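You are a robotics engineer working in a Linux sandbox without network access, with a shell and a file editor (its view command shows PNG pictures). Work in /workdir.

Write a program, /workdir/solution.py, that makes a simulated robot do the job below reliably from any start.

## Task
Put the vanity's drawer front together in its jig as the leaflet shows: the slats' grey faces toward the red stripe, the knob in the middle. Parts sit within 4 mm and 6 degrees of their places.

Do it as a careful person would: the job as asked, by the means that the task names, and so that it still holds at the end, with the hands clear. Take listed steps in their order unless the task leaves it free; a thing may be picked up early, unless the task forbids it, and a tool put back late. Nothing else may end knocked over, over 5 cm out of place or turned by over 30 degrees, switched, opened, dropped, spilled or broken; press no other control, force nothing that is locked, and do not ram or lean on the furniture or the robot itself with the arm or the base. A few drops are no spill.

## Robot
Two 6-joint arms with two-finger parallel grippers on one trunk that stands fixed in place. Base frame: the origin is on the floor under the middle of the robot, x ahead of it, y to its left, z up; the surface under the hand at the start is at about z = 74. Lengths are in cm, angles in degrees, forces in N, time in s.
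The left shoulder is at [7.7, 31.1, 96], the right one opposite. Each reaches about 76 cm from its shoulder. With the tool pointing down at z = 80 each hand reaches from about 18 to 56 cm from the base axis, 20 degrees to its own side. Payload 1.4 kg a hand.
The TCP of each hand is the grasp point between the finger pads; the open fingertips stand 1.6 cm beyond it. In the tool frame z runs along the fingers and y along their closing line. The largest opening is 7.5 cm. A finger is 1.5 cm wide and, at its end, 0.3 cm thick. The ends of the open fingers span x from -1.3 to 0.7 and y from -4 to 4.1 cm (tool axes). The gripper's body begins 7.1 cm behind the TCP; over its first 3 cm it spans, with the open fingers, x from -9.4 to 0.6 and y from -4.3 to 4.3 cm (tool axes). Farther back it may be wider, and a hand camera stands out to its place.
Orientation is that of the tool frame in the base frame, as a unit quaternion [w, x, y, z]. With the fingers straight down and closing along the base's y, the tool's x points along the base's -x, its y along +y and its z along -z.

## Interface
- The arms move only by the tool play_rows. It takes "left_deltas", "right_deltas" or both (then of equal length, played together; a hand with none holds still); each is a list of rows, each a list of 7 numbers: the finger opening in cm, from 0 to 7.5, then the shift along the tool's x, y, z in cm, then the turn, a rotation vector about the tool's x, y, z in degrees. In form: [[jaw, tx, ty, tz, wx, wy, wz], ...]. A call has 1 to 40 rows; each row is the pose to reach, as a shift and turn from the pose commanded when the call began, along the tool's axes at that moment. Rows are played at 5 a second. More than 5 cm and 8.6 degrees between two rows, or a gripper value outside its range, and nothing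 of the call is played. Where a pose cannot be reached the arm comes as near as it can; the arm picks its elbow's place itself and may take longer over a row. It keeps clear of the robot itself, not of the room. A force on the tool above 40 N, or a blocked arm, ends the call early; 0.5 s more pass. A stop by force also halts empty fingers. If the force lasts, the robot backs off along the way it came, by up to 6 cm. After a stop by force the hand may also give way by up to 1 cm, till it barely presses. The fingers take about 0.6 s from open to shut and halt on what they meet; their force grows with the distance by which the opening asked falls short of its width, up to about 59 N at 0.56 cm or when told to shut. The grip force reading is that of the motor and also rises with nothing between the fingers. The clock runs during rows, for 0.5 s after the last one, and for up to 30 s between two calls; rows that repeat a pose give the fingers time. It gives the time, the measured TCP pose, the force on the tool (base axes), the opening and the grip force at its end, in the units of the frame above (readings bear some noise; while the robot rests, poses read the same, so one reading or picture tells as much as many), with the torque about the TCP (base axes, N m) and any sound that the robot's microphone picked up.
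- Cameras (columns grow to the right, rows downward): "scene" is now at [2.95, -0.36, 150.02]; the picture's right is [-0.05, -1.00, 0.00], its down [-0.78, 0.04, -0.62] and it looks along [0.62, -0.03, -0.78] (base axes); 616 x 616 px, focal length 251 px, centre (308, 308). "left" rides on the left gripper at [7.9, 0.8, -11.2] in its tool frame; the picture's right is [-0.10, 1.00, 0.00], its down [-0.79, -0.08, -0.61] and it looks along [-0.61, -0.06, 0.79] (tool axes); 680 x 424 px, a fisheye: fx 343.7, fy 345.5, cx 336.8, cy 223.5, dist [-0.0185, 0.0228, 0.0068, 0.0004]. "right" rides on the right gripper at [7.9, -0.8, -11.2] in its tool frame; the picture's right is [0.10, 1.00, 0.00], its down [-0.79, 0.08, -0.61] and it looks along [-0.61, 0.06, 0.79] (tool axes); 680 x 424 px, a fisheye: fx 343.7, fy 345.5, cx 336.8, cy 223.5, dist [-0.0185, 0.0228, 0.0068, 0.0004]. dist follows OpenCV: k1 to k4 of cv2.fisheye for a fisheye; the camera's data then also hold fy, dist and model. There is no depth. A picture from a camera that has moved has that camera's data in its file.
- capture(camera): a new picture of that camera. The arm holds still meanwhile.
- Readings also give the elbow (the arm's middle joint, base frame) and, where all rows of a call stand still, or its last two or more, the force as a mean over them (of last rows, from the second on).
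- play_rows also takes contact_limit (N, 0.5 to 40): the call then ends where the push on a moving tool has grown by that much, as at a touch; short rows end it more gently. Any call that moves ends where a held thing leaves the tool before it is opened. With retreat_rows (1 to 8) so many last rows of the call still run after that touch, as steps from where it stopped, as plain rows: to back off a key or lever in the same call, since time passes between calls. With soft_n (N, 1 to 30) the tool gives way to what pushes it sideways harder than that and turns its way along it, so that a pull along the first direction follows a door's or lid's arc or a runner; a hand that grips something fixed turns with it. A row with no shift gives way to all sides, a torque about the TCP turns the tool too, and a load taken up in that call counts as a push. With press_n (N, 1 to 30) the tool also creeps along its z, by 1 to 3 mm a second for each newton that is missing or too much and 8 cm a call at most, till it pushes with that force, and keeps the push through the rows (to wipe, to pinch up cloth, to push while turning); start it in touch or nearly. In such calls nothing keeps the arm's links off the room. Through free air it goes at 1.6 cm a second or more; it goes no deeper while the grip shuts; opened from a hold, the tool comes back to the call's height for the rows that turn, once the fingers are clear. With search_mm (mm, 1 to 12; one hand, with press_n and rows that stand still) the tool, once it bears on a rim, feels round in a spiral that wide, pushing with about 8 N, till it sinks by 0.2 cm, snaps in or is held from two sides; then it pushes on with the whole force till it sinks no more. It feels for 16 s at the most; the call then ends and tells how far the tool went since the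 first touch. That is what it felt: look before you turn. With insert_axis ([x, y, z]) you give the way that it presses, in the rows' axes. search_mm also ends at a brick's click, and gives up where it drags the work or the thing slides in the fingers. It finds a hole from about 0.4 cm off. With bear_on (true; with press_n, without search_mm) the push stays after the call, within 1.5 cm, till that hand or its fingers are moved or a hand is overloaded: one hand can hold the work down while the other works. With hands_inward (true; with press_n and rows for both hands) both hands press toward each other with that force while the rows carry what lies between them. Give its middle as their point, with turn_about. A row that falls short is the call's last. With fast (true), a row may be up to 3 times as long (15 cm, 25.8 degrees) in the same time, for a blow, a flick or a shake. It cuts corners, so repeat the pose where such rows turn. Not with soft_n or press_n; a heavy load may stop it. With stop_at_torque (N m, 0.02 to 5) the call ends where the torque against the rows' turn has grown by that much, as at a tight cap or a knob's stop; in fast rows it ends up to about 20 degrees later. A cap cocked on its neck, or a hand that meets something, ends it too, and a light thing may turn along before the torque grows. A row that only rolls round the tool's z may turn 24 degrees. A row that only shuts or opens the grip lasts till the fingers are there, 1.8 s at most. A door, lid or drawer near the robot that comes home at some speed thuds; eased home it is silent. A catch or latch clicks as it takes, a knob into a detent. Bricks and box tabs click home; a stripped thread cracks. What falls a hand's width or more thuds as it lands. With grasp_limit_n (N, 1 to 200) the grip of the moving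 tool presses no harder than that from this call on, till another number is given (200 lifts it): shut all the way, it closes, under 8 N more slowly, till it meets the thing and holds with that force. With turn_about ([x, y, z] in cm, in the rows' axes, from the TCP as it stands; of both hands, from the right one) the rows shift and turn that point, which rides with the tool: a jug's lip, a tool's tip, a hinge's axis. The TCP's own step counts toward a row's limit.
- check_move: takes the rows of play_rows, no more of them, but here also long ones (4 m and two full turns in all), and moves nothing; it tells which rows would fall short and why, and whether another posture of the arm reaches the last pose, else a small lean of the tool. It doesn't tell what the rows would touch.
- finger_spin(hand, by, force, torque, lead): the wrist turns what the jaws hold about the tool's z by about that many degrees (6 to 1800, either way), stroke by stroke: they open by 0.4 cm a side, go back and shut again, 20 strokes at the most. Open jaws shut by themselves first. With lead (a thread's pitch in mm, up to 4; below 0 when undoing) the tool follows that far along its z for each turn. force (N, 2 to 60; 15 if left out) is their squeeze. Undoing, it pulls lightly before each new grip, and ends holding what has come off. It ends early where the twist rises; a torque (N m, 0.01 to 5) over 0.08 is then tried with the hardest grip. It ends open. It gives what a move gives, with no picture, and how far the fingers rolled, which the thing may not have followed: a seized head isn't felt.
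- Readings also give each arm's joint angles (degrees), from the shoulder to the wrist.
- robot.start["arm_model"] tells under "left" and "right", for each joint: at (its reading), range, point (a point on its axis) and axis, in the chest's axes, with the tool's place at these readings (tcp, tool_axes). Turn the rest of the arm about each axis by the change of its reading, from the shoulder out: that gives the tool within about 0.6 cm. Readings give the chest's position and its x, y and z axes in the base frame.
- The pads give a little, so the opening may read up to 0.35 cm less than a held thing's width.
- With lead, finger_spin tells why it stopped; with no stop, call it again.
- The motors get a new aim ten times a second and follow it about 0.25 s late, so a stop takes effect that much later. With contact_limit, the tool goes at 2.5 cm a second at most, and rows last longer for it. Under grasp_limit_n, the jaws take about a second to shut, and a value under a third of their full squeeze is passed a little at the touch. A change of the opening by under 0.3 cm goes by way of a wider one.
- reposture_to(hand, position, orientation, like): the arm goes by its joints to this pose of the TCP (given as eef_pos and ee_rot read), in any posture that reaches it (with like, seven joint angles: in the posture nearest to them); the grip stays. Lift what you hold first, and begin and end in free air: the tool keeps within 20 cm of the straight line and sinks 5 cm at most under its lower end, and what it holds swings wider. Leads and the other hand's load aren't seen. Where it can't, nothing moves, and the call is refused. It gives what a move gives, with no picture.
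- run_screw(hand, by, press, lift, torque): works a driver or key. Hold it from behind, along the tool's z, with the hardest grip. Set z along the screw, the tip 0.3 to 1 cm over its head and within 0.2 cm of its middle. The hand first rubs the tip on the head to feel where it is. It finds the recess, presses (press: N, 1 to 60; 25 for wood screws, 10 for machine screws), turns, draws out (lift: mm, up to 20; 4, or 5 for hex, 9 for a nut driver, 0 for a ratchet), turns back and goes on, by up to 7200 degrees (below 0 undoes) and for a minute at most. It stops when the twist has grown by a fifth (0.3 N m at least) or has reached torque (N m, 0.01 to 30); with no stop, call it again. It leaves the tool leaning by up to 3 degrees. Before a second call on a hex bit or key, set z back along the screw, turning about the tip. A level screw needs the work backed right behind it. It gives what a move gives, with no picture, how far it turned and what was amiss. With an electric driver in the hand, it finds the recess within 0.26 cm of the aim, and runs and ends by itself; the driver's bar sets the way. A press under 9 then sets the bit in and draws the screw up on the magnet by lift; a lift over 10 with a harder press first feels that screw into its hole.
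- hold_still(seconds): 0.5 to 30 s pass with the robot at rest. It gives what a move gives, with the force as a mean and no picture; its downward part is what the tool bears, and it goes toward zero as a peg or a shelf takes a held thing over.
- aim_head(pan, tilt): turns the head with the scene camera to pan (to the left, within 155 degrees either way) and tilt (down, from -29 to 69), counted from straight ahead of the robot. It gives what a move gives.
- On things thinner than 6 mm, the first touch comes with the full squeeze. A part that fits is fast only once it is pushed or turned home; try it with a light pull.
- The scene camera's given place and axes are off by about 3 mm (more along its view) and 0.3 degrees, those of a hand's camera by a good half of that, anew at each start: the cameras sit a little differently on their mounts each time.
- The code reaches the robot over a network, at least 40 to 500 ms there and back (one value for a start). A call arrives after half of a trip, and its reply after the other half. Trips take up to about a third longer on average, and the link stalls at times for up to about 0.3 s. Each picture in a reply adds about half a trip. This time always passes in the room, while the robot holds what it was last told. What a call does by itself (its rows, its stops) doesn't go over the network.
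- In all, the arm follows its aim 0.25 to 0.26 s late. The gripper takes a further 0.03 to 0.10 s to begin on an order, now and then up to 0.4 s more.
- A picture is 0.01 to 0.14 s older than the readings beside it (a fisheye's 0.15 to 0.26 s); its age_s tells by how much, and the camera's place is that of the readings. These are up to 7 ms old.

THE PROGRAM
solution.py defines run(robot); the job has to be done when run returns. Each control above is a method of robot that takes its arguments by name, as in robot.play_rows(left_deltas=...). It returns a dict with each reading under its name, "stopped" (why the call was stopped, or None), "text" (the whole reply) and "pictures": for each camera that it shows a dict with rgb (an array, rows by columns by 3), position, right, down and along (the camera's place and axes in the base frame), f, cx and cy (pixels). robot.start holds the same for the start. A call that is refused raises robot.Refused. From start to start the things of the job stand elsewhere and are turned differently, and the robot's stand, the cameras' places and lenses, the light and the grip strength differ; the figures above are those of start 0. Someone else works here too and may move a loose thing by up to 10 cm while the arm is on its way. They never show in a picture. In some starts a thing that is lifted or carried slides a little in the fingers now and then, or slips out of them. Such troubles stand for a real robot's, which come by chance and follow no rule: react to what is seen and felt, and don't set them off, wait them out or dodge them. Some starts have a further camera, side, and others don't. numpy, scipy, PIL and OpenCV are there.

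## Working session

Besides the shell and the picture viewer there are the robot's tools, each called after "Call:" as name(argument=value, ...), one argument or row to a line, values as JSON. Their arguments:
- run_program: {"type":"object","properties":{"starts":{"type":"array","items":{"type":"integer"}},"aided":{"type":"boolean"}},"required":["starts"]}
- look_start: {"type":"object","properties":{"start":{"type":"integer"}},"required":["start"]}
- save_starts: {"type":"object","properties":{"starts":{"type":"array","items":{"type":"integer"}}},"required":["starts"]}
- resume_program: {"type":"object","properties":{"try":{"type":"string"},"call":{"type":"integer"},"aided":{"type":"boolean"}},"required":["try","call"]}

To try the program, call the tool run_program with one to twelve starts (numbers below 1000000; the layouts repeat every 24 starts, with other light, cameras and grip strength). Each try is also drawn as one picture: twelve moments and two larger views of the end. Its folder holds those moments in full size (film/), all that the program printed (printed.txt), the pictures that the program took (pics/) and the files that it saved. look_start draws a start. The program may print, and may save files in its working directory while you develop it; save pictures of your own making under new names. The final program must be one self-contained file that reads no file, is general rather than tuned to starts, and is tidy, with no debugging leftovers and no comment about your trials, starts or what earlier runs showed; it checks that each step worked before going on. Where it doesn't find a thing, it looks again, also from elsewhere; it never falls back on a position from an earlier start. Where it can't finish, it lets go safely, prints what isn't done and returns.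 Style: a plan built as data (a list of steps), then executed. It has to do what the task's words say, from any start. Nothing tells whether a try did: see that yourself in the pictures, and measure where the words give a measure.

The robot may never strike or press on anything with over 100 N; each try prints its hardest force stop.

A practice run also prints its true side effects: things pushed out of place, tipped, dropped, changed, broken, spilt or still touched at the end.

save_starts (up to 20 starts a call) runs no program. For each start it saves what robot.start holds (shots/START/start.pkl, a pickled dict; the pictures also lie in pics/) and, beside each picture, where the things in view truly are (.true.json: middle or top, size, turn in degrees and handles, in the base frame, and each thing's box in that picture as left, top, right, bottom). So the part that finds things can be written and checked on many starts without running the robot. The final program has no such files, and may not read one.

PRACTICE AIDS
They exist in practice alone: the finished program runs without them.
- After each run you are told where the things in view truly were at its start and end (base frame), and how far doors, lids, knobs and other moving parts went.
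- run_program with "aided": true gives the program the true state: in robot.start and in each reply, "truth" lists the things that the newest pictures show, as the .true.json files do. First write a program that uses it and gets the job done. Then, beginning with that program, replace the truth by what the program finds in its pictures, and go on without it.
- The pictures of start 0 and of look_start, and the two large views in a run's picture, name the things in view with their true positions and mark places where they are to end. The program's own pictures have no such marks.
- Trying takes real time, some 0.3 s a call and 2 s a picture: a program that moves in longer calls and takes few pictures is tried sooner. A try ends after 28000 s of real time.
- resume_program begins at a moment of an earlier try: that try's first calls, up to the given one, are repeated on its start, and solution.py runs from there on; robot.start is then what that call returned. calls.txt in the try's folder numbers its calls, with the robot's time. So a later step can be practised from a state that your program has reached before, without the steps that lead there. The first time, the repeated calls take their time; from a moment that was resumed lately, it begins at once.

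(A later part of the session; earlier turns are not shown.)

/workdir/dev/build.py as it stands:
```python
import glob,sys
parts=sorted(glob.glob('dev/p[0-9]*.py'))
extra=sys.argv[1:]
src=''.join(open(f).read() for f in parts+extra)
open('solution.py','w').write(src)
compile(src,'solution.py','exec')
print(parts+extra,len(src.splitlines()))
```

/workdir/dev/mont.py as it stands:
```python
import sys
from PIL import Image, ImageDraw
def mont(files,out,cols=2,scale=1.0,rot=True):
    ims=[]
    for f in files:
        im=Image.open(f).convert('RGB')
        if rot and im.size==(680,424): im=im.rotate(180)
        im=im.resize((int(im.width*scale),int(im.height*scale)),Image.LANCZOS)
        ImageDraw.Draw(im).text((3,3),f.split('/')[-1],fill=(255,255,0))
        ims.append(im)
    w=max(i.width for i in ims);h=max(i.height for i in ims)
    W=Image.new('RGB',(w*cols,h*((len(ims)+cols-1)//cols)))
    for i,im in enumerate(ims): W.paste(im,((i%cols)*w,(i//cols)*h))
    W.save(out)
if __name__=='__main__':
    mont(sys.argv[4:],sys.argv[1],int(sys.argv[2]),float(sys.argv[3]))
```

```bash
cd /workdir; python3 dev/build.py >/dev/null; awk '/== drag_clear/{f=1} f' runs/022_start101/log.txt | grep -v "^      tool\|likely\|r9 jig:[0-9.]* *$\|== back_off" | awk '!(/truth/ && $0==last){print} /truth/{last=$0}' | cut -c1-200 | head -75
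```

```text
== drag_clear [] 207s
 right go<rise n23 t152.9 at [ 38.87 -26.2   80.64] err [-0.07  0.04 -0.05] F[0.8, -0.1, -1.2] w0.0 
 right ease<drag_clear n34 t160.4 at [ 34.32 -27.9   80.68] err [ 0.08  0.02 -0.01] F[0.0, -0.2, -0.5] w0.0 
!! TROUBLE in pick_up no hand could get at the top rail
== recover [('top rail', 'right', 0.0)] 219s
 right grip<back_off n3 t161.8 at [ 34.3  -27.92  80.7 ] err [0.06 0.01 0.  ] F[0.4, -0.4, 0.0] w1.51 
 right ease<back_off n19 t166.3 at [ 34.3  -27.98  91.57] err [ 0.05 -0.05  0.01] F[-0.4, 0.2, 0.1] w1.51 
== find_fallen [] 221s
 right go<rise n7 t168.3 at [ 29.23 -41.89  98.97] err [ 0.23  0.11 -0.03] F[-0.1, 0.7, -0.1] w1.51 
   truth grrai [37.7, -26.2, 75.0] y-11 t90
 right go<rise n20 t177.5 at [ 32.24 -29.58  93.08] err [ 0.09 -0.03  0.08] F[-0.2, 1.1, -0.6] w7.47 
 right go<rise n26 t183.8 at [ 32.21 -22.63  92.97] err [ 0.08  0.02 -0.01] F[-0.7, -0.1, -0.3] w7.47 
  fit#40 best [132 132 139 131 132 139] top rail:0.99
      top rail [  0.28  -0.1    0.16 178.99  -0.9   14.25]  at [  38.2   -26.55   75.14 -122.55   11.9   120.19]
  fit#41 best [138 123 123 138 123 123 138] top rail:0.99
      top rail [-0.1  -0.   -0.02 -0.    0.36 -0.14]  at [  38.22  -26.55   75.1  -121.73   11.8   120.94]
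  fit#42 best [138 122 122 138] top rail:0.99
      top rail [-0.02  0.    0.01 -0.    0.26 -0.  ]  at [  38.21  -26.55   75.12 -122.01   11.82  120.68]
== pick_up [('top rail', 'right', 0.0)] 322s
 right go<rise n9 t211.0 at [ 28.87 -42.1   99.06] err [-0.11 -0.09  0.08] F[-0.7, -0.2, 0.1] w7.47 
 left go<rise n36 t218.9 at [ 40.02 -17.15  82.59] err [-0.01 -0.21  0.3 ] F[-1.5, 1.9, -0.2] w6.74 
   hold left [ -1.09  -6.3    0.   -80.93  46.72 -46.72] 4.5 2.2 rough tool z [-0.09 -0.49 -0.87]
== take [] 342s
  fit#43 r24 jig:0.93 top rail:0.98
      top rail [-0.01 -0.05 -0.05  0.21 -0.7   0.5 ]  at [  38.27  -26.51   75.13 -121.29   12.51  121.55]
 left go<take n18 t223.5 at [ 39.21 -19.3   75.77] err [-0.38  0.7  -1.02] F[-5.7, 8.0, 0.7] w6.73 
   truth grrai [37.6, -26.2, 75.0] y-11 t90
  fit#44 r9 jig:0.07 top rail:0.17
      top rail [-0.03 -0.01 -0.31 -3.22  0.05  0.65]  at [  38.58  -26.57   75.16 -123.31    9.93  123.63]
 left ease<take n9 t226.4 at [ 39.41 -20.21  75.25] err [-0.08  0.27 -0.67] F[3.5, -5.9, -1.6] w6.74 the left arm was stopped: stopped in row 9 (left hand): the force on the tool passed its limit at 4
   TEXT ["left joints allow a turn about the tool's z of: [70.0, 0.0]", 'stops so far: 1, the hardest at 40 N', 'stopped in row 9 (left hand): the force on the tool passed its limit at 40 N (the readi
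!! TROUBLE in take the left arm was stopped: stopped in row 9 (left hand): the force on the tool passed its limit at 40 N (the readings are from after the stop); the commanded pose is now the measured
!! TROUBLE in pick_up the left arm was stopped: stopped in row 9 (left hand): the force on the tool passed its limit at 40 N (the readings are from after the stop); the commanded pose is now the measu
== recover [('top rail', 'right', 0.0)] 348s
 left ease<back_off n29 t232.9 at [ 32.35 -20.06  93.82] err [ 0.18 -0.29  2.08] F[0.3, -0.3, 0.3] w6.74 
== find_fallen [] 350s
 left go<rise n21 t237.8 at [29.19 42.   99.54] err [ 0.18 -0.    0.53] F[-0.2, 0.0, -1.0] w6.74 
 right go<rise n20 t246.4 at [ 32.89 -28.73  92.96] err [-0.04 -0.19 -0.03] F[-0.1, 0.8, -1.0] w7.47 
 right go<rise n26 t252.8 at [ 32.98 -21.7   92.91] err [ 0.03 -0.08 -0.07] F[0.7, 0.6, -0.3] w7.47 
  fit#47 best [136 136 136 136 136 136] top rail:0.84
      top rail [ 0.1   0.07  0.02 -0.52 -5.44 -0.37]  at [ 38.1  -26.52  75.18 127.42 -12.02 116.  ]
  fit#48 best [127 126 128 127 128 125 127] top rail:0.85
      top rail [ 0.11 -0.    0.04  0.   -1.79 -0.02]  at [ 38.13 -26.52  75.11 123.57 -11.65 119.77]
  fit#49 best [132 139 139 132] top rail:0.99
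      top rail [   0.02    0.     -0.04   -0.1  -179.06    0.06]  at [  38.09  -26.52   75.13 -120.69   11.53  122.51]
== pick_up [('top rail', 'right', 0.0)] 392s
 right go<rise n38 t285.5 at [ 36.56 -35.    82.52] err [-0.02 -0.18  0.1 ] F[-2.1, -1.0, -0.1] w6.71 
   hold right [-0.7   6.05  0.   77.6  54.34 54.34] 4.5 2.2 rough tool z [ 0.05  0.34 -0.94]
== take [] 412s
  fit#50 r24 jig:0.97 top rail:0.93
      top rail [ 0.03  0.1  -0.07 -0.09  0.13  0.13]  at [  38.14  -26.63   75.1  -120.92   11.59  122.49]
 right go<take n18 t290.2 at [ 36.9  -32.88  76.47] err [-0.08 -0.07 -0.  ] F[-0.1, 0.8, -0.9] w6.71 
  fit#51 r9 jig:0.95 top rail:0.95
      top rail [ 0.11  0.    0.03 -0.02  0.07 -0.44]  at [  38.12  -26.63   74.99 -120.86   11.09  122.19]
 right ease<take n9 t293.0 at [ 36.94 -32.64  75.7 ] err [-0.07 -0.17  0.32] F[-0.3, 0.1, 1.8] w6.68 
 right grip<take n3 t294.4 at [ 37.05 -32.6   75.7 ] err [ 0.04 -0.13  0.32] F[0.3, -0.4, 1.8] w4.45 
 right ease<lift n11 t297.2 at [ 36.83 -32.75  78.57] err [-0.22 -0.15 -0.12] F[-0.5, -0.1, -1.3] w4.45 held [ -10.61  -21.49    3.79 -120.91   11.71  122.88] 
== hand_over [('top rail', 'right', 0.0)] 420s
 right go<rise n51 t311.3 at [ 31.69  -4.76 102.  ] err [-0.16 -0.07 -0.71] F[0.4, -0.4, -0.6] w4.45 held [-11.98   3.89  29.7  -19.88 -12.26 114.91] 
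== has_swung [] 433s
   truth grrai [35.8, -0.9, 103.8] y-62 t19
  fit#52 best [ -2  -2 -38 -31 -33 -17 -27  -2 -12 -21 -30 -59 -38] top rail:0.58
      top rail [0.12 0.01 0.07 0.29 6.17 0.48]  in jig [-12.07   3.99  29.75 -25.9   -8.02 113.95]
 left go<hand_over n48 t323.7 at [ 40.     9.53 106.26] err [-0.38  0.22  1.19] F[0.7, -0.2, -0.2] w6.74 
== has_swung [] 443s
   truth grrai [35.8, -0.9, 103.9] y-62 t19
  fit#53 best [ 26  28 -73 -64 -63 -43  15  26  16 -12 -31 -30 -32] top rail:0.98
      top rail [ 0.45 -0.1   0.05  0.43 -1.27  0.08]  in jig [-12.1    4.35  29.71 -18.35 -12.62 115.27]
   hold left [  1.2   -6.05  -0.    58.63 -83.74 -83.74] 4.5 2.2 rough tool z [ 0.1  -0.99  0.04]
== take [] 445s
  fit#54 r24 jig:0.93 top rail:0.98
      top rail [ 0.22 -0.01  0.19  0.53 -0.95 -0.09]  in jig [-12.13   4.09  29.85 -18.58 -12.34 115.04]
 left go<take n17 t329.7 at [ 40.65   3.43 106.13] err [-0.26  0.17  0.7 ] F[-0.4, -0.1, -0.6] w6.74 
  fit#55 r9 jig:0.94 top rail:0.92
      top rail [-0.05  0.    0.04 -0.1   0.02 -0.22]  in jig [-12.13   4.05  29.9  -18.63 -12.46 114.81]
```

```bash
cd /workdir; awk '/== drag_clear/{f=1} f' runs/022_start101/log.txt | grep -v "^      tool\|likely\|r9 jig:[0-9.]* *$\|== back_off\|go<rise" | awk '!(/truth/ && $0==last){print} /truth/{last=$0}' | cut -c1-150 | sed -n 64,125p | grep -v "^      top rail"; python3 dev/mont.py v/a.png 3 0.6 runs/022_start101/fit_0{43,44,42,53}a.jpg $(grep -B2 "TROUBLE in approach" runs/022_start101/log.txt | grep -o "fit#[0-9]*" | head -1 | sed 's/fit#\(.*\)/runs\/022_start101\/fit_0\1a.jpg runs\/022_start101\/fit_0\1b.jpg/')
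```

```text
 left ease<take n9 t332.5 at [ 41.03   2.18 105.66] err [ 0.01 -0.    0.14] F[-1.8, 1.2, 1.1] w6.74 
 left grip<take n3 t333.9 at [ 41.05   2.17 105.53] err [ 0.02 -0.02  0.01] F[0.8, 0.1, -0.5] w4.48 
 right grip<hand_over n3 t335.1 at [ 31.82  -4.71 102.82] err [-0.02 -0.02  0.12] F[0.1, 0.6, 0.3] w6.65 
 right go<hand_over n2 t336.1 at [ 31.93  -5.7  102.96] err [-0.02 -0.02  0.22] F[1.8, 0.7, -1.2] w6.65 
== hand_over [('top rail', 'right', 0.0)] 460s
== has_swung [] 474s
   truth grrai [32.8, -3.8, 106.0] y60 t86
  fit#56 best [ 28  28 -31 -26 -22 -19   2  28 -16 -13 -31 -47 -45] top rail:0.97
 right go<hand_over n57 t374.0 at [ 34.28 -11.32 109.16] err [0.21 0.03 0.19] F[0.2, -0.1, 0.5] w4.15 
== has_swung [] 484s
   truth grrai [32.8, -3.8, 106.1] y60 t86
  fit#57 best [ -10  -31 -103  -99  -62  -63  -43  -10  -44  -35  -70  -67  -87] top rail:0.73
   hold right [   0.      0.      1.   -117.56  117.56   18.62] 2.0 2.2 proper tool z [-0.09  0.92 -0.38]
== take [] 487s
  fit#58 r24 jig:0.77 top rail:0.76
 right go<take n18 t380.1 at [ 33.53  -4.89 106.05] err [ 0.08  0.01 -0.08] F[0.7, 0.0, -0.6] w4.15 
  fit#59 r9 top rail:0.57
 right go<take n13 t383.7 at [ 33.58  -4.89 105.83] err [0.03 0.09 0.04] F[0.9, -0.6, 0.9] w4.15 
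 right grip<take n3 t384.9 at [ 33.54  -4.9  105.84] err [-0.01  0.08  0.05] F[0.6, 0.8, 0.6] w1.96 
 left grip<hand_over n3 t386.1 at [ 31.96  -3.38 113.13] err [-0.14 -0.1   0.6 ] F[-0.6, 0.1, -1.0] w6.66 
 left go<hand_over n4 t387.5 at [ 28.24  -3.64 114.15] err [-0.01  0.08  0.61] F[0.8, 1.2, -0.8] w6.66 
== approach [('top rail', 'right', 0.0)] 508s
   truth grrai [45.4, -5.2, 91.6] y179 t39
  fit#61 best [-70 -50 -50 -62 -60 -64] top rail:0.12
!! TROUBLE in approach the held top rail could not be measured
== recover [('top rail', 'right', 0.0)] 525s
 right grip<back_off n3 t423.8 at [46.13 -5.39 93.33] err [ 0.03 -0.09 -0.35] F[0.7, 0.7, 0.3] w1.95 held [-2.35 -0.06 18.41 -0.38  0.08 -0.36] 
== has_swung [] 527s
   truth grrai [45.5, -5.1, 91.8] y180 t39
  fit#62 best [ -26  -43  -12    0    0   -7  -20  -26  -30  -74 -171  -86  -59] top rail:0.90
== hand_over [('top rail', 'right', 0.0)] 530s
== has_swung [] 549s
   truth grrai [35.6, -5.7, 106.4] y-9 t48
  fit#63 best [ -11  -15 -111  -75  -27  -19  -11  -11  -26  -32  -38  -36 -200] top rail:0.87
 left go<hand_over n71 t467.8 at [ 29.7   -1.51 114.81] err [-0.09 -0.09  0.38] F[-0.2, -0.3, 1.3] w6.68 
== has_swung [] 563s
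  fit#64 best [ 34  35 -66 -55 -53 -57  18  34 -88 -85 -77 -72 -80] top rail:0.84
   hold left [  1.2   -6.05  -0.    58.63 -83.74 -83.74] 4.5 2.2 rough tool z [ 0.87 -0.16 -0.47]
== take [] 566s
  fit#65 r24 jig:0.83 top rail:0.82
 left go<take n18 t474.5 at [ 35.16  -1.78 111.47] err [-0.02  0.06  0.13] F[0.1, -0.3, 0.2] w6.68 
  fit#66 r9 jig:0.97 top rail:0.79
 left ease<take n9 t477.3 at [ 36.02  -1.95 110.87] err [ 0.02 -0.01  0.02] F[-0.8, 0.5, 0.5] w6.68 
 left grip<take n3 t478.7 at [ 35.99  -1.9  110.86] err [-0.    0.04  0.01] F[0.6, 2.5, -0.8] w4.49 
 right grip<hand_over n3 t479.9 at [ 36.23  -7.95 107.57] err [ 0.01 -0.02  0.23] F[-1.4, 0.7, -1.4] w4.17 
 right go<hand_over n4 t481.3 at [ 36.46 -10.61 109.04] err [-0.24  0.12  0.77] F[-1.1, 0.7, -0.1] w4.17 
== hand_over [('top rail', 'right', 0.0)] 585s
== has_swung [] 594s
   truth grrai [33.1, -3.8, 105.5] y50 t84
  fit#67 best [  6   6 -31 -36 -43 -40 -20   6  27 -17 -34 -50 -51] top rail:0.93
```

View /workdir/v/a.png

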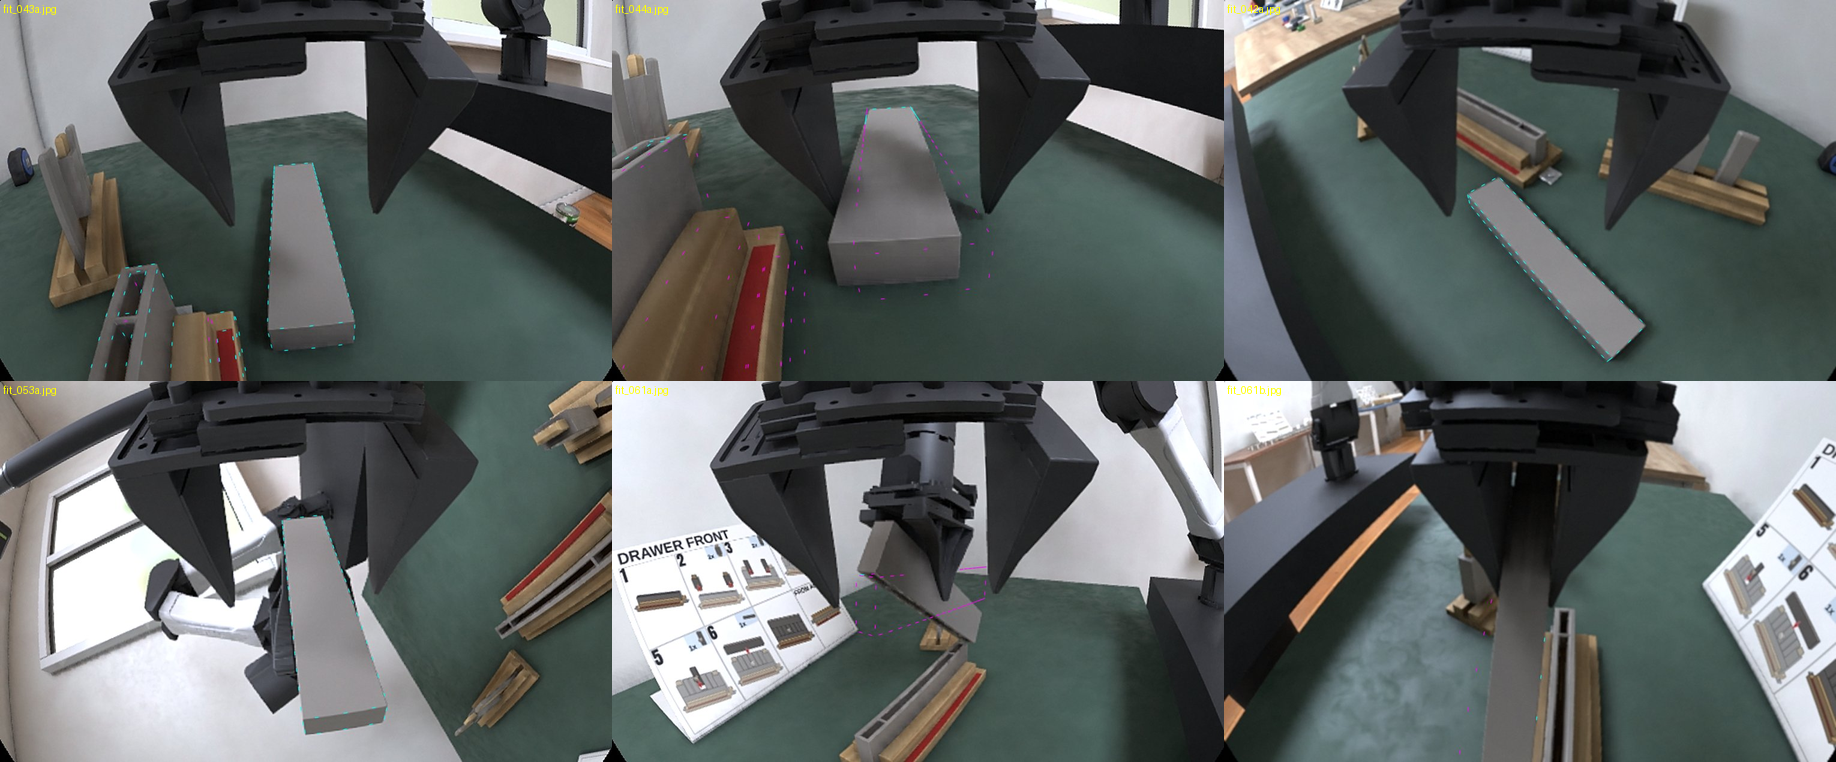

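```bash
cd /workdir; ls; ls dev; wc -l dev/p*.py solution.py
```

```text
dev
pics
runs
shots
solution.py
start0
v
G.json
build.py
calfit31.pkl
calfit44.pkl
calfit47.pkl
calib.py
cams.pkl
corr.py
dbg.py
ed.py
ex_base.py
kin.py
layouts.pkl
load.py
mont.py
old1
old2
old3
p1_geom.py
p1b_shapes.py
p2_view.py
p3_find.py
p4_arm.py
p5_holds.py
p6_bench.py
p7_job.py
rec.sh
resid.py
scan.py
shapes_par.py
show.sh
states.py
t_body.py
t_cal.py
t_cal2.py
t_cal3.py
t_drag.py
t_ekf.py
t_fall.py
t_find.py
t_holds.py
t_ik.py
t_knob.py
t_meet.py
t_reach.py
t_reach2.py
t_reach3.py
t_reach4.py
t_reach5.py
t_route.py
t_slide.py
x_body.py
x_cal.py
x_drop.py
x_fric.py
x_log.py
x_mix.py
   151 dev/p1_geom.py
    52 dev/p1b_shapes.py
   303 dev/p2_view.py
   172 dev/p3_find.py
   254 dev/p4_arm.py
    89 dev/p5_holds.py
   189 dev/p6_bench.py
   455 dev/p7_job.py
  1665 solution.py
  3330 total
```

```bash
cd /workdir; cat dev/p1_geom.py dev/p1b_shapes.py dev/p2_view.py
```

```text
import copy
import functools
import itertools
from collections import namedtuple

import cv2
import numpy as np
from scipy.linalg import block_diag
from scipy.spatial import ConvexHull
from scipy.spatial.transform import Rotation

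# ---------------------------------------------------------------- poses
# A pose is a 4 x 4 matrix. Lengths are in cm and angles in degrees. A twist is
# a shift and a rotation vector, both along the axes of the pose that it moves.


def rot(vector):
    return cv2.Rodrigues(np.radians(np.asarray(vector, float)))[0]


def rotvec(matrix):
    return Rotation.from_matrix(matrix[:3, :3]).as_rotvec(degrees=True)


def pose(shift=(0, 0, 0), turn=(0, 0, 0)):
    out = np.eye(4)
    out[:3, :3], out[:3, 3] = rot(turn), shift
    return out


def inv(a):
    out = np.eye(4)
    out[:3, :3], out[:3, 3] = a[:3, :3].T, -a[:3, :3].T @ a[:3, 3]
    return out


def twist(a):
    return np.r_[a[:3, 3], rotvec(a)]


def untwist(numbers):
    return pose(numbers[:3], numbers[3:])


def shifted(place, by):
    return pose(by) @ place


def apply(a, points):
    return np.asarray(points, float) @ a[:3, :3].T + a[:3, 3]


def apply_each(poses, points):
    return points @ poses[:, :3, :3].transpose(0, 2, 1) + poses[:, None, :3, 3]


def unit(v):
    return v / np.maximum(np.linalg.norm(v, axis=-1, keepdims=True), 1e-9)


def angle_about(axis, a, b):
    """The turn about an axis that takes the direction a toward b."""
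    return np.degrees(np.arctan2(np.cross(a, b) @ axis, (a * b).sum(-1) - (a @ axis) * (b @ axis)))


def corner(a, b, opposite):
    """The angle between the sides a and b of a triangle, or NaN if there is no such triangle."""
    with np.errstate(invalid="ignore"):
        return np.degrees(np.arccos((a ** 2 + b ** 2 - opposite ** 2) / (2 * a * b)))


def tool_pose(point, heading=0.0, pitch=0.0):
    """Fingers down, the camera facing along heading, then leant forward by pitch."""
    return pose(point, (0, 0, heading)) @ pose(turn=(0, 180 - pitch, 0))


# ---------------------------------------------------------------- shapes
# Every thing has x across it (its front is at -x), y along it and z up.

TABLE, WOOD, RED, GREY, SHADED, DARK, BACKDROP, METAL, HAND = range(9)


class Shape:
    """Convex pieces, with their edges cut into short segments."""

    def __init__(self, pieces, step=1.3):
        self.corners = [np.asarray(points, float) for points, _ in pieces]
        planes, paints, ends, normals, self.first = [], [], [], [], []
        for points, (_, paint) in zip(self.corners, pieces):
            hull = ConvexHull(points).equations
            faces = hull[np.unique(hull.round(5) + 0.0, axis=0, return_index=True)[1]]
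            self.first.append(len(planes))
            planes += list(faces)
            paints += [paint(face[:3]) if callable(paint) else paint for face in faces]
            on_face = np.abs(points @ faces[:, :3].T + faces[:, 3]) < 1e-4
            for i, j in itertools.combinations(range(len(points)), 2):
                shared = np.flatnonzero(on_face[i] & on_face[j])
                length = np.linalg.norm(points[i] - points[j])
                if len(shared) == 2 and length > 0.38 and paints[-1] < METAL:
                    cuts = np.linspace(points[i], points[j], max(round(length / step), 3 if length > 2.5 else 1) + 1)
                    ends += list(zip(cuts[:-1], cuts[1:]))
                    normals += [faces[shared, :3]] * (len(cuts) - 1)
        self.planes, self.paints = np.array(planes), np.array(paints)
        self.ends, self.normals = np.reshape(ends, (-1, 2, 3)), np.reshape(normals, (-1, 2, 3))
        self.points = np.vstack(self.corners)
        self.low, self.high = self.points.min(0), self.points.max(0)

    def cast(self, origin, rays):
        """How far each ray runs before it meets the shape, and the face that it meets."""
        reach, face = np.full(len(rays), np.inf), np.zeros(len(rays), int)
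        with np.errstate(divide="ignore", invalid="ignore"):
            slabs = (np.array([self.low, self.high])[:, None] - origin) / rays
            near = np.flatnonzero(slabs.min(0).max(1) <= slabs.max(0).min(1))
            slope = rays[near] @ self.planes[:, :3].T
            run = -(self.planes[:, :3] @ origin + self.planes[:, 3]) / slope
        entering, leaving = np.where(slope < 0, run, -np.inf), np.where(slope >= 0, run, np.inf)
        for a, b in zip(self.first, self.first[1:] + [len(self.planes)]):
            enter = entering[:, a:b].max(1)
            hit = (enter < leaving[:, a:b].min(1)) & (enter > 0) & (enter < reach[near])
            reach[near[hit]] = enter[hit]
            face[near[hit]] = a + entering[hit, a:b].argmax(1)
        return reach, face

    def clearance(self, points):
        """About how far each point is from the shape; below 0 inside it."""
        return np.maximum.reduceat(points @ self.planes[:, :3].T + self.planes[:, 3], self.first, axis=1).min(1)

    def skin(self, count):
        """Up to so many points strewn evenly over the surface, and the face of each."""
        dice = np.random.default_rng(0)
        triangles = np.vstack([points[ConvexHull(points).simplices] for points in self.corners])
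        areas = np.linalg.norm(np.cross(triangles[:, 1] - triangles[:, 0], triangles[:, 2] - triangles[:, 0]), axis=1)
        chosen = np.searchsorted(np.cumsum(areas), (np.arange(count) + 0.5) / count * areas.sum())
        points = np.einsum("nk,nkd->nd", dice.dirichlet((1, 1, 1), count), triangles[chosen])
        points = points[self.clearance(points) > -1e-4]
        return points, np.abs(points @ self.planes[:, :3].T + self.planes[:, 3]).argmin(1)


def box(xs, ys, zs):
    return np.array(list(itertools.product(xs, ys, zs)), float)


def bevelled(thickness, width, height, bevel):
    half = np.array([thickness, width, height]) / 2
    return np.vstack([box(*[(-h, h) for h in half - bevel * (1 - axis)]) for axis in np.eye(3)])


def rings(*sections):
    """Points of a round piece about the x axis; each section is (x, radius)."""
    angles = np.arange(10) * np.pi / 5
    return np.array([(x, radius * np.cos(a), radius * np.sin(a)) for x, radius in sections for a in angles])


HEIGHT, SLAT_WIDTH, RAIL_HEIGHT = 9.8, 3.2, 4.5
STRIP_FLOOR, RAIL_TOP, GROOVE_FLOOR = 1.2, 5.93, 4.03


def jig_pieces():
    """The jig with the bottom rail in it: base, stripe, groove floor, cleats, walls, ends, webs and tabs."""
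    base, top = 1.43, RAIL_TOP
    pieces = [(box((-4, 4.05), (-12.5, 12.5), (0, base)), WOOD),
              (box((-3.78, -2.93), (-11, 11), (base, base + 0.02)), RED),
              (box((-0.42, 0.42), (-11.46, 11.46), (base, GROOVE_FLOOR)), DARK)]
    for s in (-1, 1):
        pieces += [(box((s * 1.04, s * 2.87), (-11, 11), (base, 3.19)), WOOD),
                   (box((s * 0.42, s * 1.02), (-11.9, 11.9), (base, top)), lambda n, s=s: DARK if n[0] * s < -0.9 else GREY),
                   (box((-0.42, 0.42), (s * 11.46, s * 11.9), (base, top)), lambda n, s=s: DARK if n[1] * s < -0.9 else GREY),
                   (box((-0.42, 0.42), (s * 8.12, s * 8.57), (base, top)), lambda n: GREY if n[2] > 0.5 else DARK),
                   (box((-1.2, 1.2), (s * 12.5, s * 15), (0, 0.3)), METAL)]
    return pieces


@functools.lru_cache(None)
def hand_shape(opening):
    """The gripper's body, its camera and its fingers, all with some margin, in the tool's axes."""
    pieces = [box((-9.4, 1.2), (-5.5, 5.5), (-19, -6.8)), box((6, 11), (-2.8, 2.8), (-14.7, -9.6))]
    sections = [(1.6, -0.7, 0.9, 0.35), (-1.75, -3.9, 1.05, 0.8), (-3.5, -5.7, 1.1, 1.5), (-7.3, -5.7, 1.2, 2.7)]
    for side in (-1, 1):
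        slices = [box((near, far), side * (opening / 2 + np.array([-0.08, thick])), (z,)) for z, near, far, thick in sections]
        pieces += [np.vstack(pair) for pair in zip(slices, slices[1:])]
    return Shape([(points, HAND) for points in pieces])


@functools.lru_cache(None)
def hand_points(opening):
    return np.vstack([hand_shape(opening).points, hand_shape(opening).skin(1500)[0]])


def board(face):
    return bevelled(0.8, SLAT_WIDTH, HEIGHT, 0.16), lambda n: WOOD if n[0] > 0.5 else face


SHAPES = {
    "jig": Shape(jig_pieces()),
    "strip": Shape([(box((-3.5, 3.5), (-12.5, 12.5), (0, STRIP_FLOOR)), WOOD)]
                   + [(box((s * 0.45, s * 2.0), (-12.5, 12.5), (STRIP_FLOOR, 2.6)), WOOD) for s in (-1, 1)]),
    "slat": Shape([board(GREY)]),
    "knob slat": Shape([board(SHADED), (rings((-0.4, 1.0), (-1.9, 0.7)), METAL),
                        (rings((-1.8, 0.9), (-2.1, 1.55), (-2.6, 1.6), (-3.25, 0.8)), METAL)]),
    "stile": Shape([(box((-1, 1), (-1.9, 1.9), (-3, 3)), GREY), (bevelled(0.84, 2.86, HEIGHT, 0.16), WOOD)]),
    "top rail": Shape([(box((-1, 1), (-11.9, 11.9), (-RAIL_HEIGHT / 2, RAIL_HEIGHT / 2)), GREY),
                       (box((-0.42, 0.42), (-11.46, 11.46), (-RAIL_HEIGHT / 2 - 0.02, -RAIL_HEIGHT / 2)), DARK)]),
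}


# ---------------------------------------------------------------- pictures

TABLE_Y, TABLE_Z = 62.0, 74.0  # how far to either side things are sought, and the height of the table
# log(R/G), log(B/G) of each material and their spread, with the table's green as the reference
TINTS = {TABLE: (-0.19, -0.13, 0.05), WOOD: (0.22, -0.42, 0.085), RED: (0.85, -0.25, 0.2), GREY: (0.04, -0.07, 0.05)}


class Thing:
    """A pose relative to a parent, with a shape if it can be seen."""

    def __init__(self, shape=None, local=np.eye(4), parent=None, name=""):
        self.shape, self.local, self.parent, self.name = shape, local.copy(), parent, name
        self.covariance = None

    @property
    def world(self):
        return self.local if self.parent is None else self.parent.world @ self.local

    def lineage(self):
        return [self] + (self.parent.lineage() if self.parent else [])

    def clearance(self, points):
        return self.shape.clearance(apply(inv(self.world), points)).min()

    def fixed(self):
        """A copy that stays where this thing is now."""
        return Thing(self.shape, self.world)

    def attach(self, parent):
        self.local, self.parent = self.world if parent is None else inv(parent.world) @ self.world, parent


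def camera_pose(picture):
    out = pose(picture["position"])
    axes = np.array([picture["right"], picture["down"], picture["along"]], float).T
    out[:3, :3] = Rotation.from_matrix(axes).as_matrix()
    return out


class View:
    """A picture, its lens, and for each pixel how likely each material is."""

    def __init__(self, picture, camera=None, blinds=()):
        self.camera, self.blinds = camera or Thing(local=camera_pose(picture)), list(blinds)
        self.focal = np.array([picture["f"], picture.get("fy", picture["f"])])
        self.centre = np.array([picture["cx"], picture["cy"]]) - 0.5
        self.dist = picture.get("dist")
        self.rgb = np.asarray(picture["rgb"], np.float32)
        self.size = np.array(self.rgb.shape[1::-1])
        logs = np.log(cv2.GaussianBlur(self.rgb, (0, 0), 0.7) + 4)
        tint = logs[..., [0, 2]] - logs[..., [1]]
        green = (tint[..., 0] < -0.09) & (tint[..., 1] < -0.02) & (logs[..., 1] > 3.4)
        self.table_level = np.median(logs[green, 1]) if green.sum() > 2000 else 4.1
        if green.sum() > 2000:
            tint -= np.clip(np.median(tint[green], axis=0) - TINTS[TABLE][:2], -0.12, 0.12).astype(np.float32)
        self.level = logs[..., 1] - self.table_level
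        odds = np.zeros(self.rgb.shape[:2] + (METAL,), np.float32)
        for paint, (red, blue, spread) in TINTS.items():
            odds[..., paint] = (1 + ((tint - np.float32([red, blue])) ** 2).sum(2) / spread ** 2 / 4) ** -3
        odds /= odds.sum(2, keepdims=True) + 1e-4
        white = np.clip((self.level - 0.7) / 0.25, 0, 0.75)
        odds[..., BACKDROP] = np.maximum(odds[..., TABLE], odds[..., GREY] * white)
        odds[..., GREY] *= 1 - white
        odds[..., SHADED] = np.maximum(odds[..., GREY], np.clip((-0.4 - self.level) / 0.4, 0, 1))
        odds[..., GREY] *= np.clip((self.level + 0.35) / 0.3, 0.1, 1)
        odds[..., DARK] = np.clip((0.35 - self.level) / 0.4, 0.05, 1)
        self.odds, self.earlier_odds = odds, 0 * odds

    def bend(self, angle):
        return angle * (1 + sum(k * angle ** (2 * i + 2) for i, k in enumerate(self.dist)))

    def pixels(self, points):
        """Where points of the base frame show in the picture."""
        local = apply(inv(self.camera.world), points)
        if self.dist is None:
            return local[..., :2] / np.maximum(local[..., 2:], 0.1) * self.focal + self.centre
        off_axis = np.linalg.norm(local[..., :2], axis=-1, keepdims=True) + 1e-9
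        angle = np.minimum(np.arctan2(off_axis, local[..., 2:]), 1.5)
        return local[..., :2] / off_axis * self.bend(angle) * self.focal + self.centre

    def rays(self, pixels):
        flat = (np.asarray(pixels, float) - self.centre) / self.focal
        local = np.c_[flat, np.ones(len(flat))]
        if self.dist is not None:
            radius = np.linalg.norm(flat, axis=1) + 1e-9
            angle = np.interp(radius, self.bend(np.linspace(0, 1.5, 300)), np.linspace(0, 1.5, 300))
            local = np.c_[flat * (np.sin(angle) / radius)[:, None], np.cos(angle)]
        return unit(local) @ self.camera.world[:3, :3].T

    def inside(self, pixels, margin=3):
        return ((pixels > margin) & (pixels < self.size - 1 - margin)).all(-1)

    def cast(self, pixels, things):
        """What the model puts at these pixels: distance, material, normal and index of the thing."""
        origin, rays = self.camera.world[:3, 3], self.rays(pixels)
        reach = np.where(rays[:, 2] < -0.01, (TABLE_Z - origin[2]) / np.minimum(rays[:, 2], -0.01), 1e4) + 1.0
        paint, normal, owner = np.full(len(rays), BACKDROP), np.tile([0, 0, 1.0], (len(rays), 1)), np.full(len(rays), -1)
        for index, thing in enumerate(list(things) + self.blinds):
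            at = thing.world
            run, face = thing.shape.cast(apply(inv(at), origin), rays @ at[:3, :3])
            hit = run < reach
            reach[hit], paint[hit], owner[hit] = run[hit], thing.shape.paints[face[hit]], index
            normal[hit] = thing.shape.planes[face[hit], :3] @ at[:3, :3].T
        return reach, paint, normal, owner


def sample(image, pixels):
    flat = pixels.reshape(len(pixels), -1, 2).astype(np.float32)
    layers = [cv2.remap(np.ascontiguousarray(image[..., i:i + 4]), flat, None, cv2.INTER_LINEAR,
                        borderMode=cv2.BORDER_REPLICATE).reshape(*pixels.shape[:-1], -1)
              for i in range(0, image.shape[2], 4)]
    return np.concatenate(layers, axis=-1)


# ---------------------------------------------------------------- fitting shapes to pictures

NARROW, WIDE = (9, 4, 3), (24, 10, 4)  # how many pixels away edges are sought, round by round


class Edges:
    """The edge segments that a view should show, and the steps in colour found near each."""

    PEAKS = 4

    def __init__(self, view, things, fitted, radius):
        self.view, origin = view, view.camera.world[:3, 3]
        ends, owner, source = [], [], []
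        for index, thing in enumerate(things):
            if thing in fitted:
                shape = thing.shape
                facing = np.einsum("nkd,nd->nk", shape.normals, apply(inv(thing.world), origin) - shape.ends[:, 0]) > 0
                sharp = np.einsum("nd,nd->n", shape.normals[:, 0], shape.normals[:, 1]) < 0.5
                shown = np.flatnonzero((facing.sum(1) == 1) | (facing.all(1) & sharp))
                ends.append(apply(thing.world, shape.ends[shown]))
                owner += [index] * len(shown)
                source += list(shown)
        ends, owner, source = np.vstack(ends), np.array(owner, int), np.array(source, int)
        tips, points = view.pixels(ends), ends.mean(1)
        middle, span = view.pixels(points), tips[:, 1] - tips[:, 0]
        normal = unit(span[:, ::-1] * (1, -1))
        keep = view.inside(middle, 5) & (np.linalg.norm(span, axis=1) > 1.2)
        points, owner, source, middle, span, normal = (a[keep] for a in (points, owner, source, middle, span, normal))

        offsets = (-4, -1, 1, 4)
        reach, paint, facet, _ = (a.reshape(len(offsets), len(points), *a.shape[1:]) for a in view.cast(
            np.vstack([middle + k * normal for k in offsets]), things))
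        own = np.linalg.norm(points - origin, axis=1)
        slack = 0.25 + 4 * own / view.focal[0]
        keep = (reach[1:3].max(0) > own - 0.5 * slack) & (np.abs(reach[1:3] - own).min(0) < 1.5 * slack)
        keep &= (reach[1:3].min(0) > own - 3 * slack) & (paint.max(0) < METAL)
        same = (paint[1] == paint[2]) | np.isin(paint[1:3], (GREY, SHADED)).all(0)
        apart = np.abs(reach[1] - reach[2]) > 2 * slack
        keep &= ~same | apart | ((facet[1] * facet[2]).sum(1) < 0.75)
        self.points, self.owner, self.source = points[keep], owner[keep], source[keep]
        self.middle, self.normal, self.paint = middle[keep], normal[keep], paint[1:3, keep]
        self.trust = np.where(same[keep], 0.15, np.where((self.paint == DARK).any(0), 0.4, 1.0))
        self.trust *= np.minimum(1, np.linalg.norm(span[keep], axis=1) / 8)
        self.shift, self.strength = np.zeros((2, len(self.points), self.PEAKS))
        if len(self.points):
            self._search(span[keep], radius)

    def _search(self, span, radius):
        steps = np.arange(-radius - 3, radius + 3.1, 0.5)
        grid = (self.middle[:, None, None] + steps[None, :, None, None] * self.normal[:, None, None]
                + np.linspace(-0.4, 0.4, 6)[None, None, :, None] * span[:, None, None])
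        colour, odds = sample(self.view.rgb, grid).mean(2), sample(self.view.odds, grid).mean(2)
        rows = np.arange(len(grid))
        change = colour[:, 8:-4] - colour[:, 4:-8]
        light = change.mean(2)
        step = np.sqrt(light ** 2 + 3 * ((change - light[..., None]) ** 2).sum(2)) / (colour[:, 6:-6].mean(2) + 30)
        match = 1.0
        for side, (near, far) in enumerate(((slice(2, -10), slice(-12)), (slice(10, -2), slice(12, None)))):
            paint, other = self.paint[side], self.paint[1 - side]
            there = np.maximum(odds[rows, near, paint], odds[rows, far, paint])
            backdrop = 0.35 - 0.15 * odds[rows, far, other]
            match = match * np.maximum(0.04 + there, np.where(paint == BACKDROP, 1, 0)[:, None] * backdrop)
        left, here, right = step[:, :-2], step[:, 1:-1], step[:, 2:]
        score = np.where((here >= left) & (here > right), (match * step ** 2 / (step ** 2 + 0.09 ** 2))[:, 1:-1], 0)
        exact = steps[7:-7] + 0.25 * (left - right) / np.minimum(left - 2 * here + right, -1e-9)
        best = np.argsort(-score, axis=1)[:, :self.PEAKS]
        self.strength = np.take_along_axis(score, best, 1)
        self.shift = np.where(self.strength > 0, np.take_along_axis(exact, best, 1), 0)

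    def slopes(self, things, free):
        """Pixels that each segment moves across itself for each component of each free twist."""
        nudge = 0.02 * np.eye(3)
        across = np.stack([((self.view.pixels(self.points + d) - self.middle) * self.normal).sum(1) for d in nudge], 1)
        across /= 0.02
        out = []
        for thing in free:
            carried = np.array([thing in other.lineage() for other in things], float)[self.owner]
            sign = carried - (thing in self.view.camera.lineage())
            local = across @ thing.world[:3, :3] * sign[:, None]
            out += [local, np.radians(np.cross(apply(inv(thing.world), self.points), local))]
        return np.hstack(out)

    def support(self, index):
        """The share of a thing's edges that the picture bears out, and how much edge there is to judge by."""
        mine = self.owner == index
        found = ((np.abs(self.shift) < 1.6) & (self.strength > 0.1)).any(1)
        return (self.trust * found)[mine].sum() / max(self.trust[mine].sum(), 1e-6), self.trust[mine].sum()


def evidence(views, things, thing):
    """How strongly the views speak for this thing being just where it is: edges on its outline, none on its faces."""
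    total = 0.0
    for view in views:
        edges = Edges(view, things, [thing], 3)
        total += edges.trust @ np.log(0.25 + (edges.strength * np.exp(-0.5 * (edges.shift / 0.9) ** 2)).sum(1) / 0.2)
        pixels, paint = face_pixels(view, things, thing, 3)
        steps = [sample(view.level[..., None], (pixels + d)[None]) - sample(view.level[..., None], (pixels - d)[None])
                 for d in 1.5 * np.eye(2)] if len(pixels) else np.zeros((2, 1, 0, 1))
        total -= 0.06 * np.sum((np.hypot(*steps)[0, :, 0] > 0.1) & (paint == GREY))
    return total


def face_pixels(view, things, thing, step):
    """A grid of pixels that should show the thing, away from its edges, and their materials."""
    corners = np.clip(view.pixels(apply(thing.world, thing.shape.points)), 0, view.size - 1)
    columns, rows = (np.arange(low, high + 1, step) for low, high in zip(corners.min(0), corners.max(0)))
    pixels = box(columns, rows, [0])[:, :2]
    _, paint, normal, owner = view.cast(pixels, things)
    face = np.where(owner == things.index(thing), normal @ (1, 3, 7) + 20 * paint, -99).reshape(len(columns), -1)
    inner = (cv2.morphologyEx(face, cv2.MORPH_GRADIENT, np.ones((3, 3))) < 1e-6) & (face > -99)
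    keep = inner.ravel() & (paint < METAL) & view.inside(pixels, 0)
    return pixels[keep], paint[keep]


def covered(view, things, thing):
    """The share of the pixels that should show this thing that do have its colour."""
    pixels, paint = face_pixels(view, things, thing, 4)
    column, row = pixels.round().astype(int).T
    return np.sum(view.odds[row, column, np.where(paint == GREY, SHADED, paint)] > 0.3) / (len(pixels) + 1)


def bare(view, points):
    """The share of these points at which the view shows the bare table."""
    return sample(view.odds, view.pixels(points)[None])[..., TABLE].mean()


def fit(views, things, free, fitted, radii, priors=None):
    """Moves the free things till their edges lie on those of the views; returns how well each thing is borne out.

    Each free thing comes with the spread of its twist: six numbers, or a root of the covariance."""
    priors = {thing: (priors or {}).get(thing, thing.local.copy()) for thing in free}
    spread = block_diag(*[s if np.ndim(s) == 2 else np.diag(np.maximum(s, 1e-4)) for s in free.values()])
    dice = np.random.default_rng(0)
    for radius in radii:
        edges = [Edges(view, things, fitted, radius) for view in views]
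        slopes = np.vstack([e.slopes(things, free) for e in edges]) @ spread
        shift, strength, trust = (np.concatenate([getattr(e, key) for e in edges]) for key in ("shift", "strength", "trust"))
        drift = np.linalg.solve(spread, np.concatenate([twist(inv(priors[thing]) @ thing.local) for thing in free]))

        def weigh(moves, blur):
            return strength * np.exp(-0.5 * ((shift - (moves @ slopes.T)[..., None]) / blur) ** 2)

        def merit(moves, blur):
            return (trust * np.log(0.05 + weigh(moves, blur).sum(-1))).sum(-1) - 0.5 * ((moves + drift) ** 2).sum(-1)

        def settle(move, blurs):
            for blur in blurs:
                share = weigh(move, blur)
                share /= 0.05 + share.sum(1, keepdims=True)
                weight = trust / blur ** 2
                normal = slopes.T @ (slopes * (weight * share.sum(1))[:, None]) + np.eye(len(spread))
                move = np.linalg.solve(normal, slopes.T @ (weight * (share * shift).sum(1)) - drift)
            return move

        moves = [settle(np.zeros(len(spread)), np.geomspace(radius / 2, 0.8, 8))]
        if radius > 4:
            moves.append(settle(np.zeros(len(spread)), (1.5, 1.2, 1, 0.8, 0.8)))
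            narrow = np.linalg.cholesky(np.linalg.inv(
                slopes.T @ slopes / max(len(slopes), 1) * len(spread) / (0.6 * radius) ** 2 + np.eye(len(spread))))
            trials = dice.standard_normal((300, len(spread))) @ narrow.T
            moves += [settle(move, (2.5, 2, 1.6, 1.2, 1, 0.8)) for move in trials[np.argsort(-merit(trials, 2.5))[:10]]]
        move = moves[int(np.argmax(merit(np.array(moves), 0.9)))]
        for thing, step in zip(free, (spread @ move).reshape(-1, 6)):
            thing.local = thing.local @ untwist(step)
    found = weigh(move, 0.9).sum(1)
    known = slopes.T @ (slopes * (0.15 * trust * found / (found + 0.05))[:, None]) + np.eye(len(spread))
    for thing, rows in zip(free, spread.reshape(len(free), 6, -1)):
        thing.covariance = rows @ np.linalg.solve(known, rows.T)
    edges = [Edges(view, things, fitted, 3) for view in views]
    support = {}
    for index, thing in enumerate(things):
        share, amount = np.array([e.support(index) for e in edges]).T
        support[thing] = float(share @ amount / (amount.sum() + 1.0))
    return support


def best_fit(views, things, thing, guesses, prior=None):
    """Fits a thing from each guess and keeps what the views speak for most; returns how well that is borne out.

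    A guess is a pose to begin at, its spread, the radii of the search and a head start in evidence."""
    results = []
    for start, spread, radii, head_start in guesses:
        thing.local = start
        support = fit(views, things, {thing: spread}, [thing], radii, {thing: start if prior is None else prior})[thing]
        results.append((evidence(views, things, thing) + head_start, thing.local, support))
    _, thing.local, support = max(results, key=lambda result: result[0])
    return support
```

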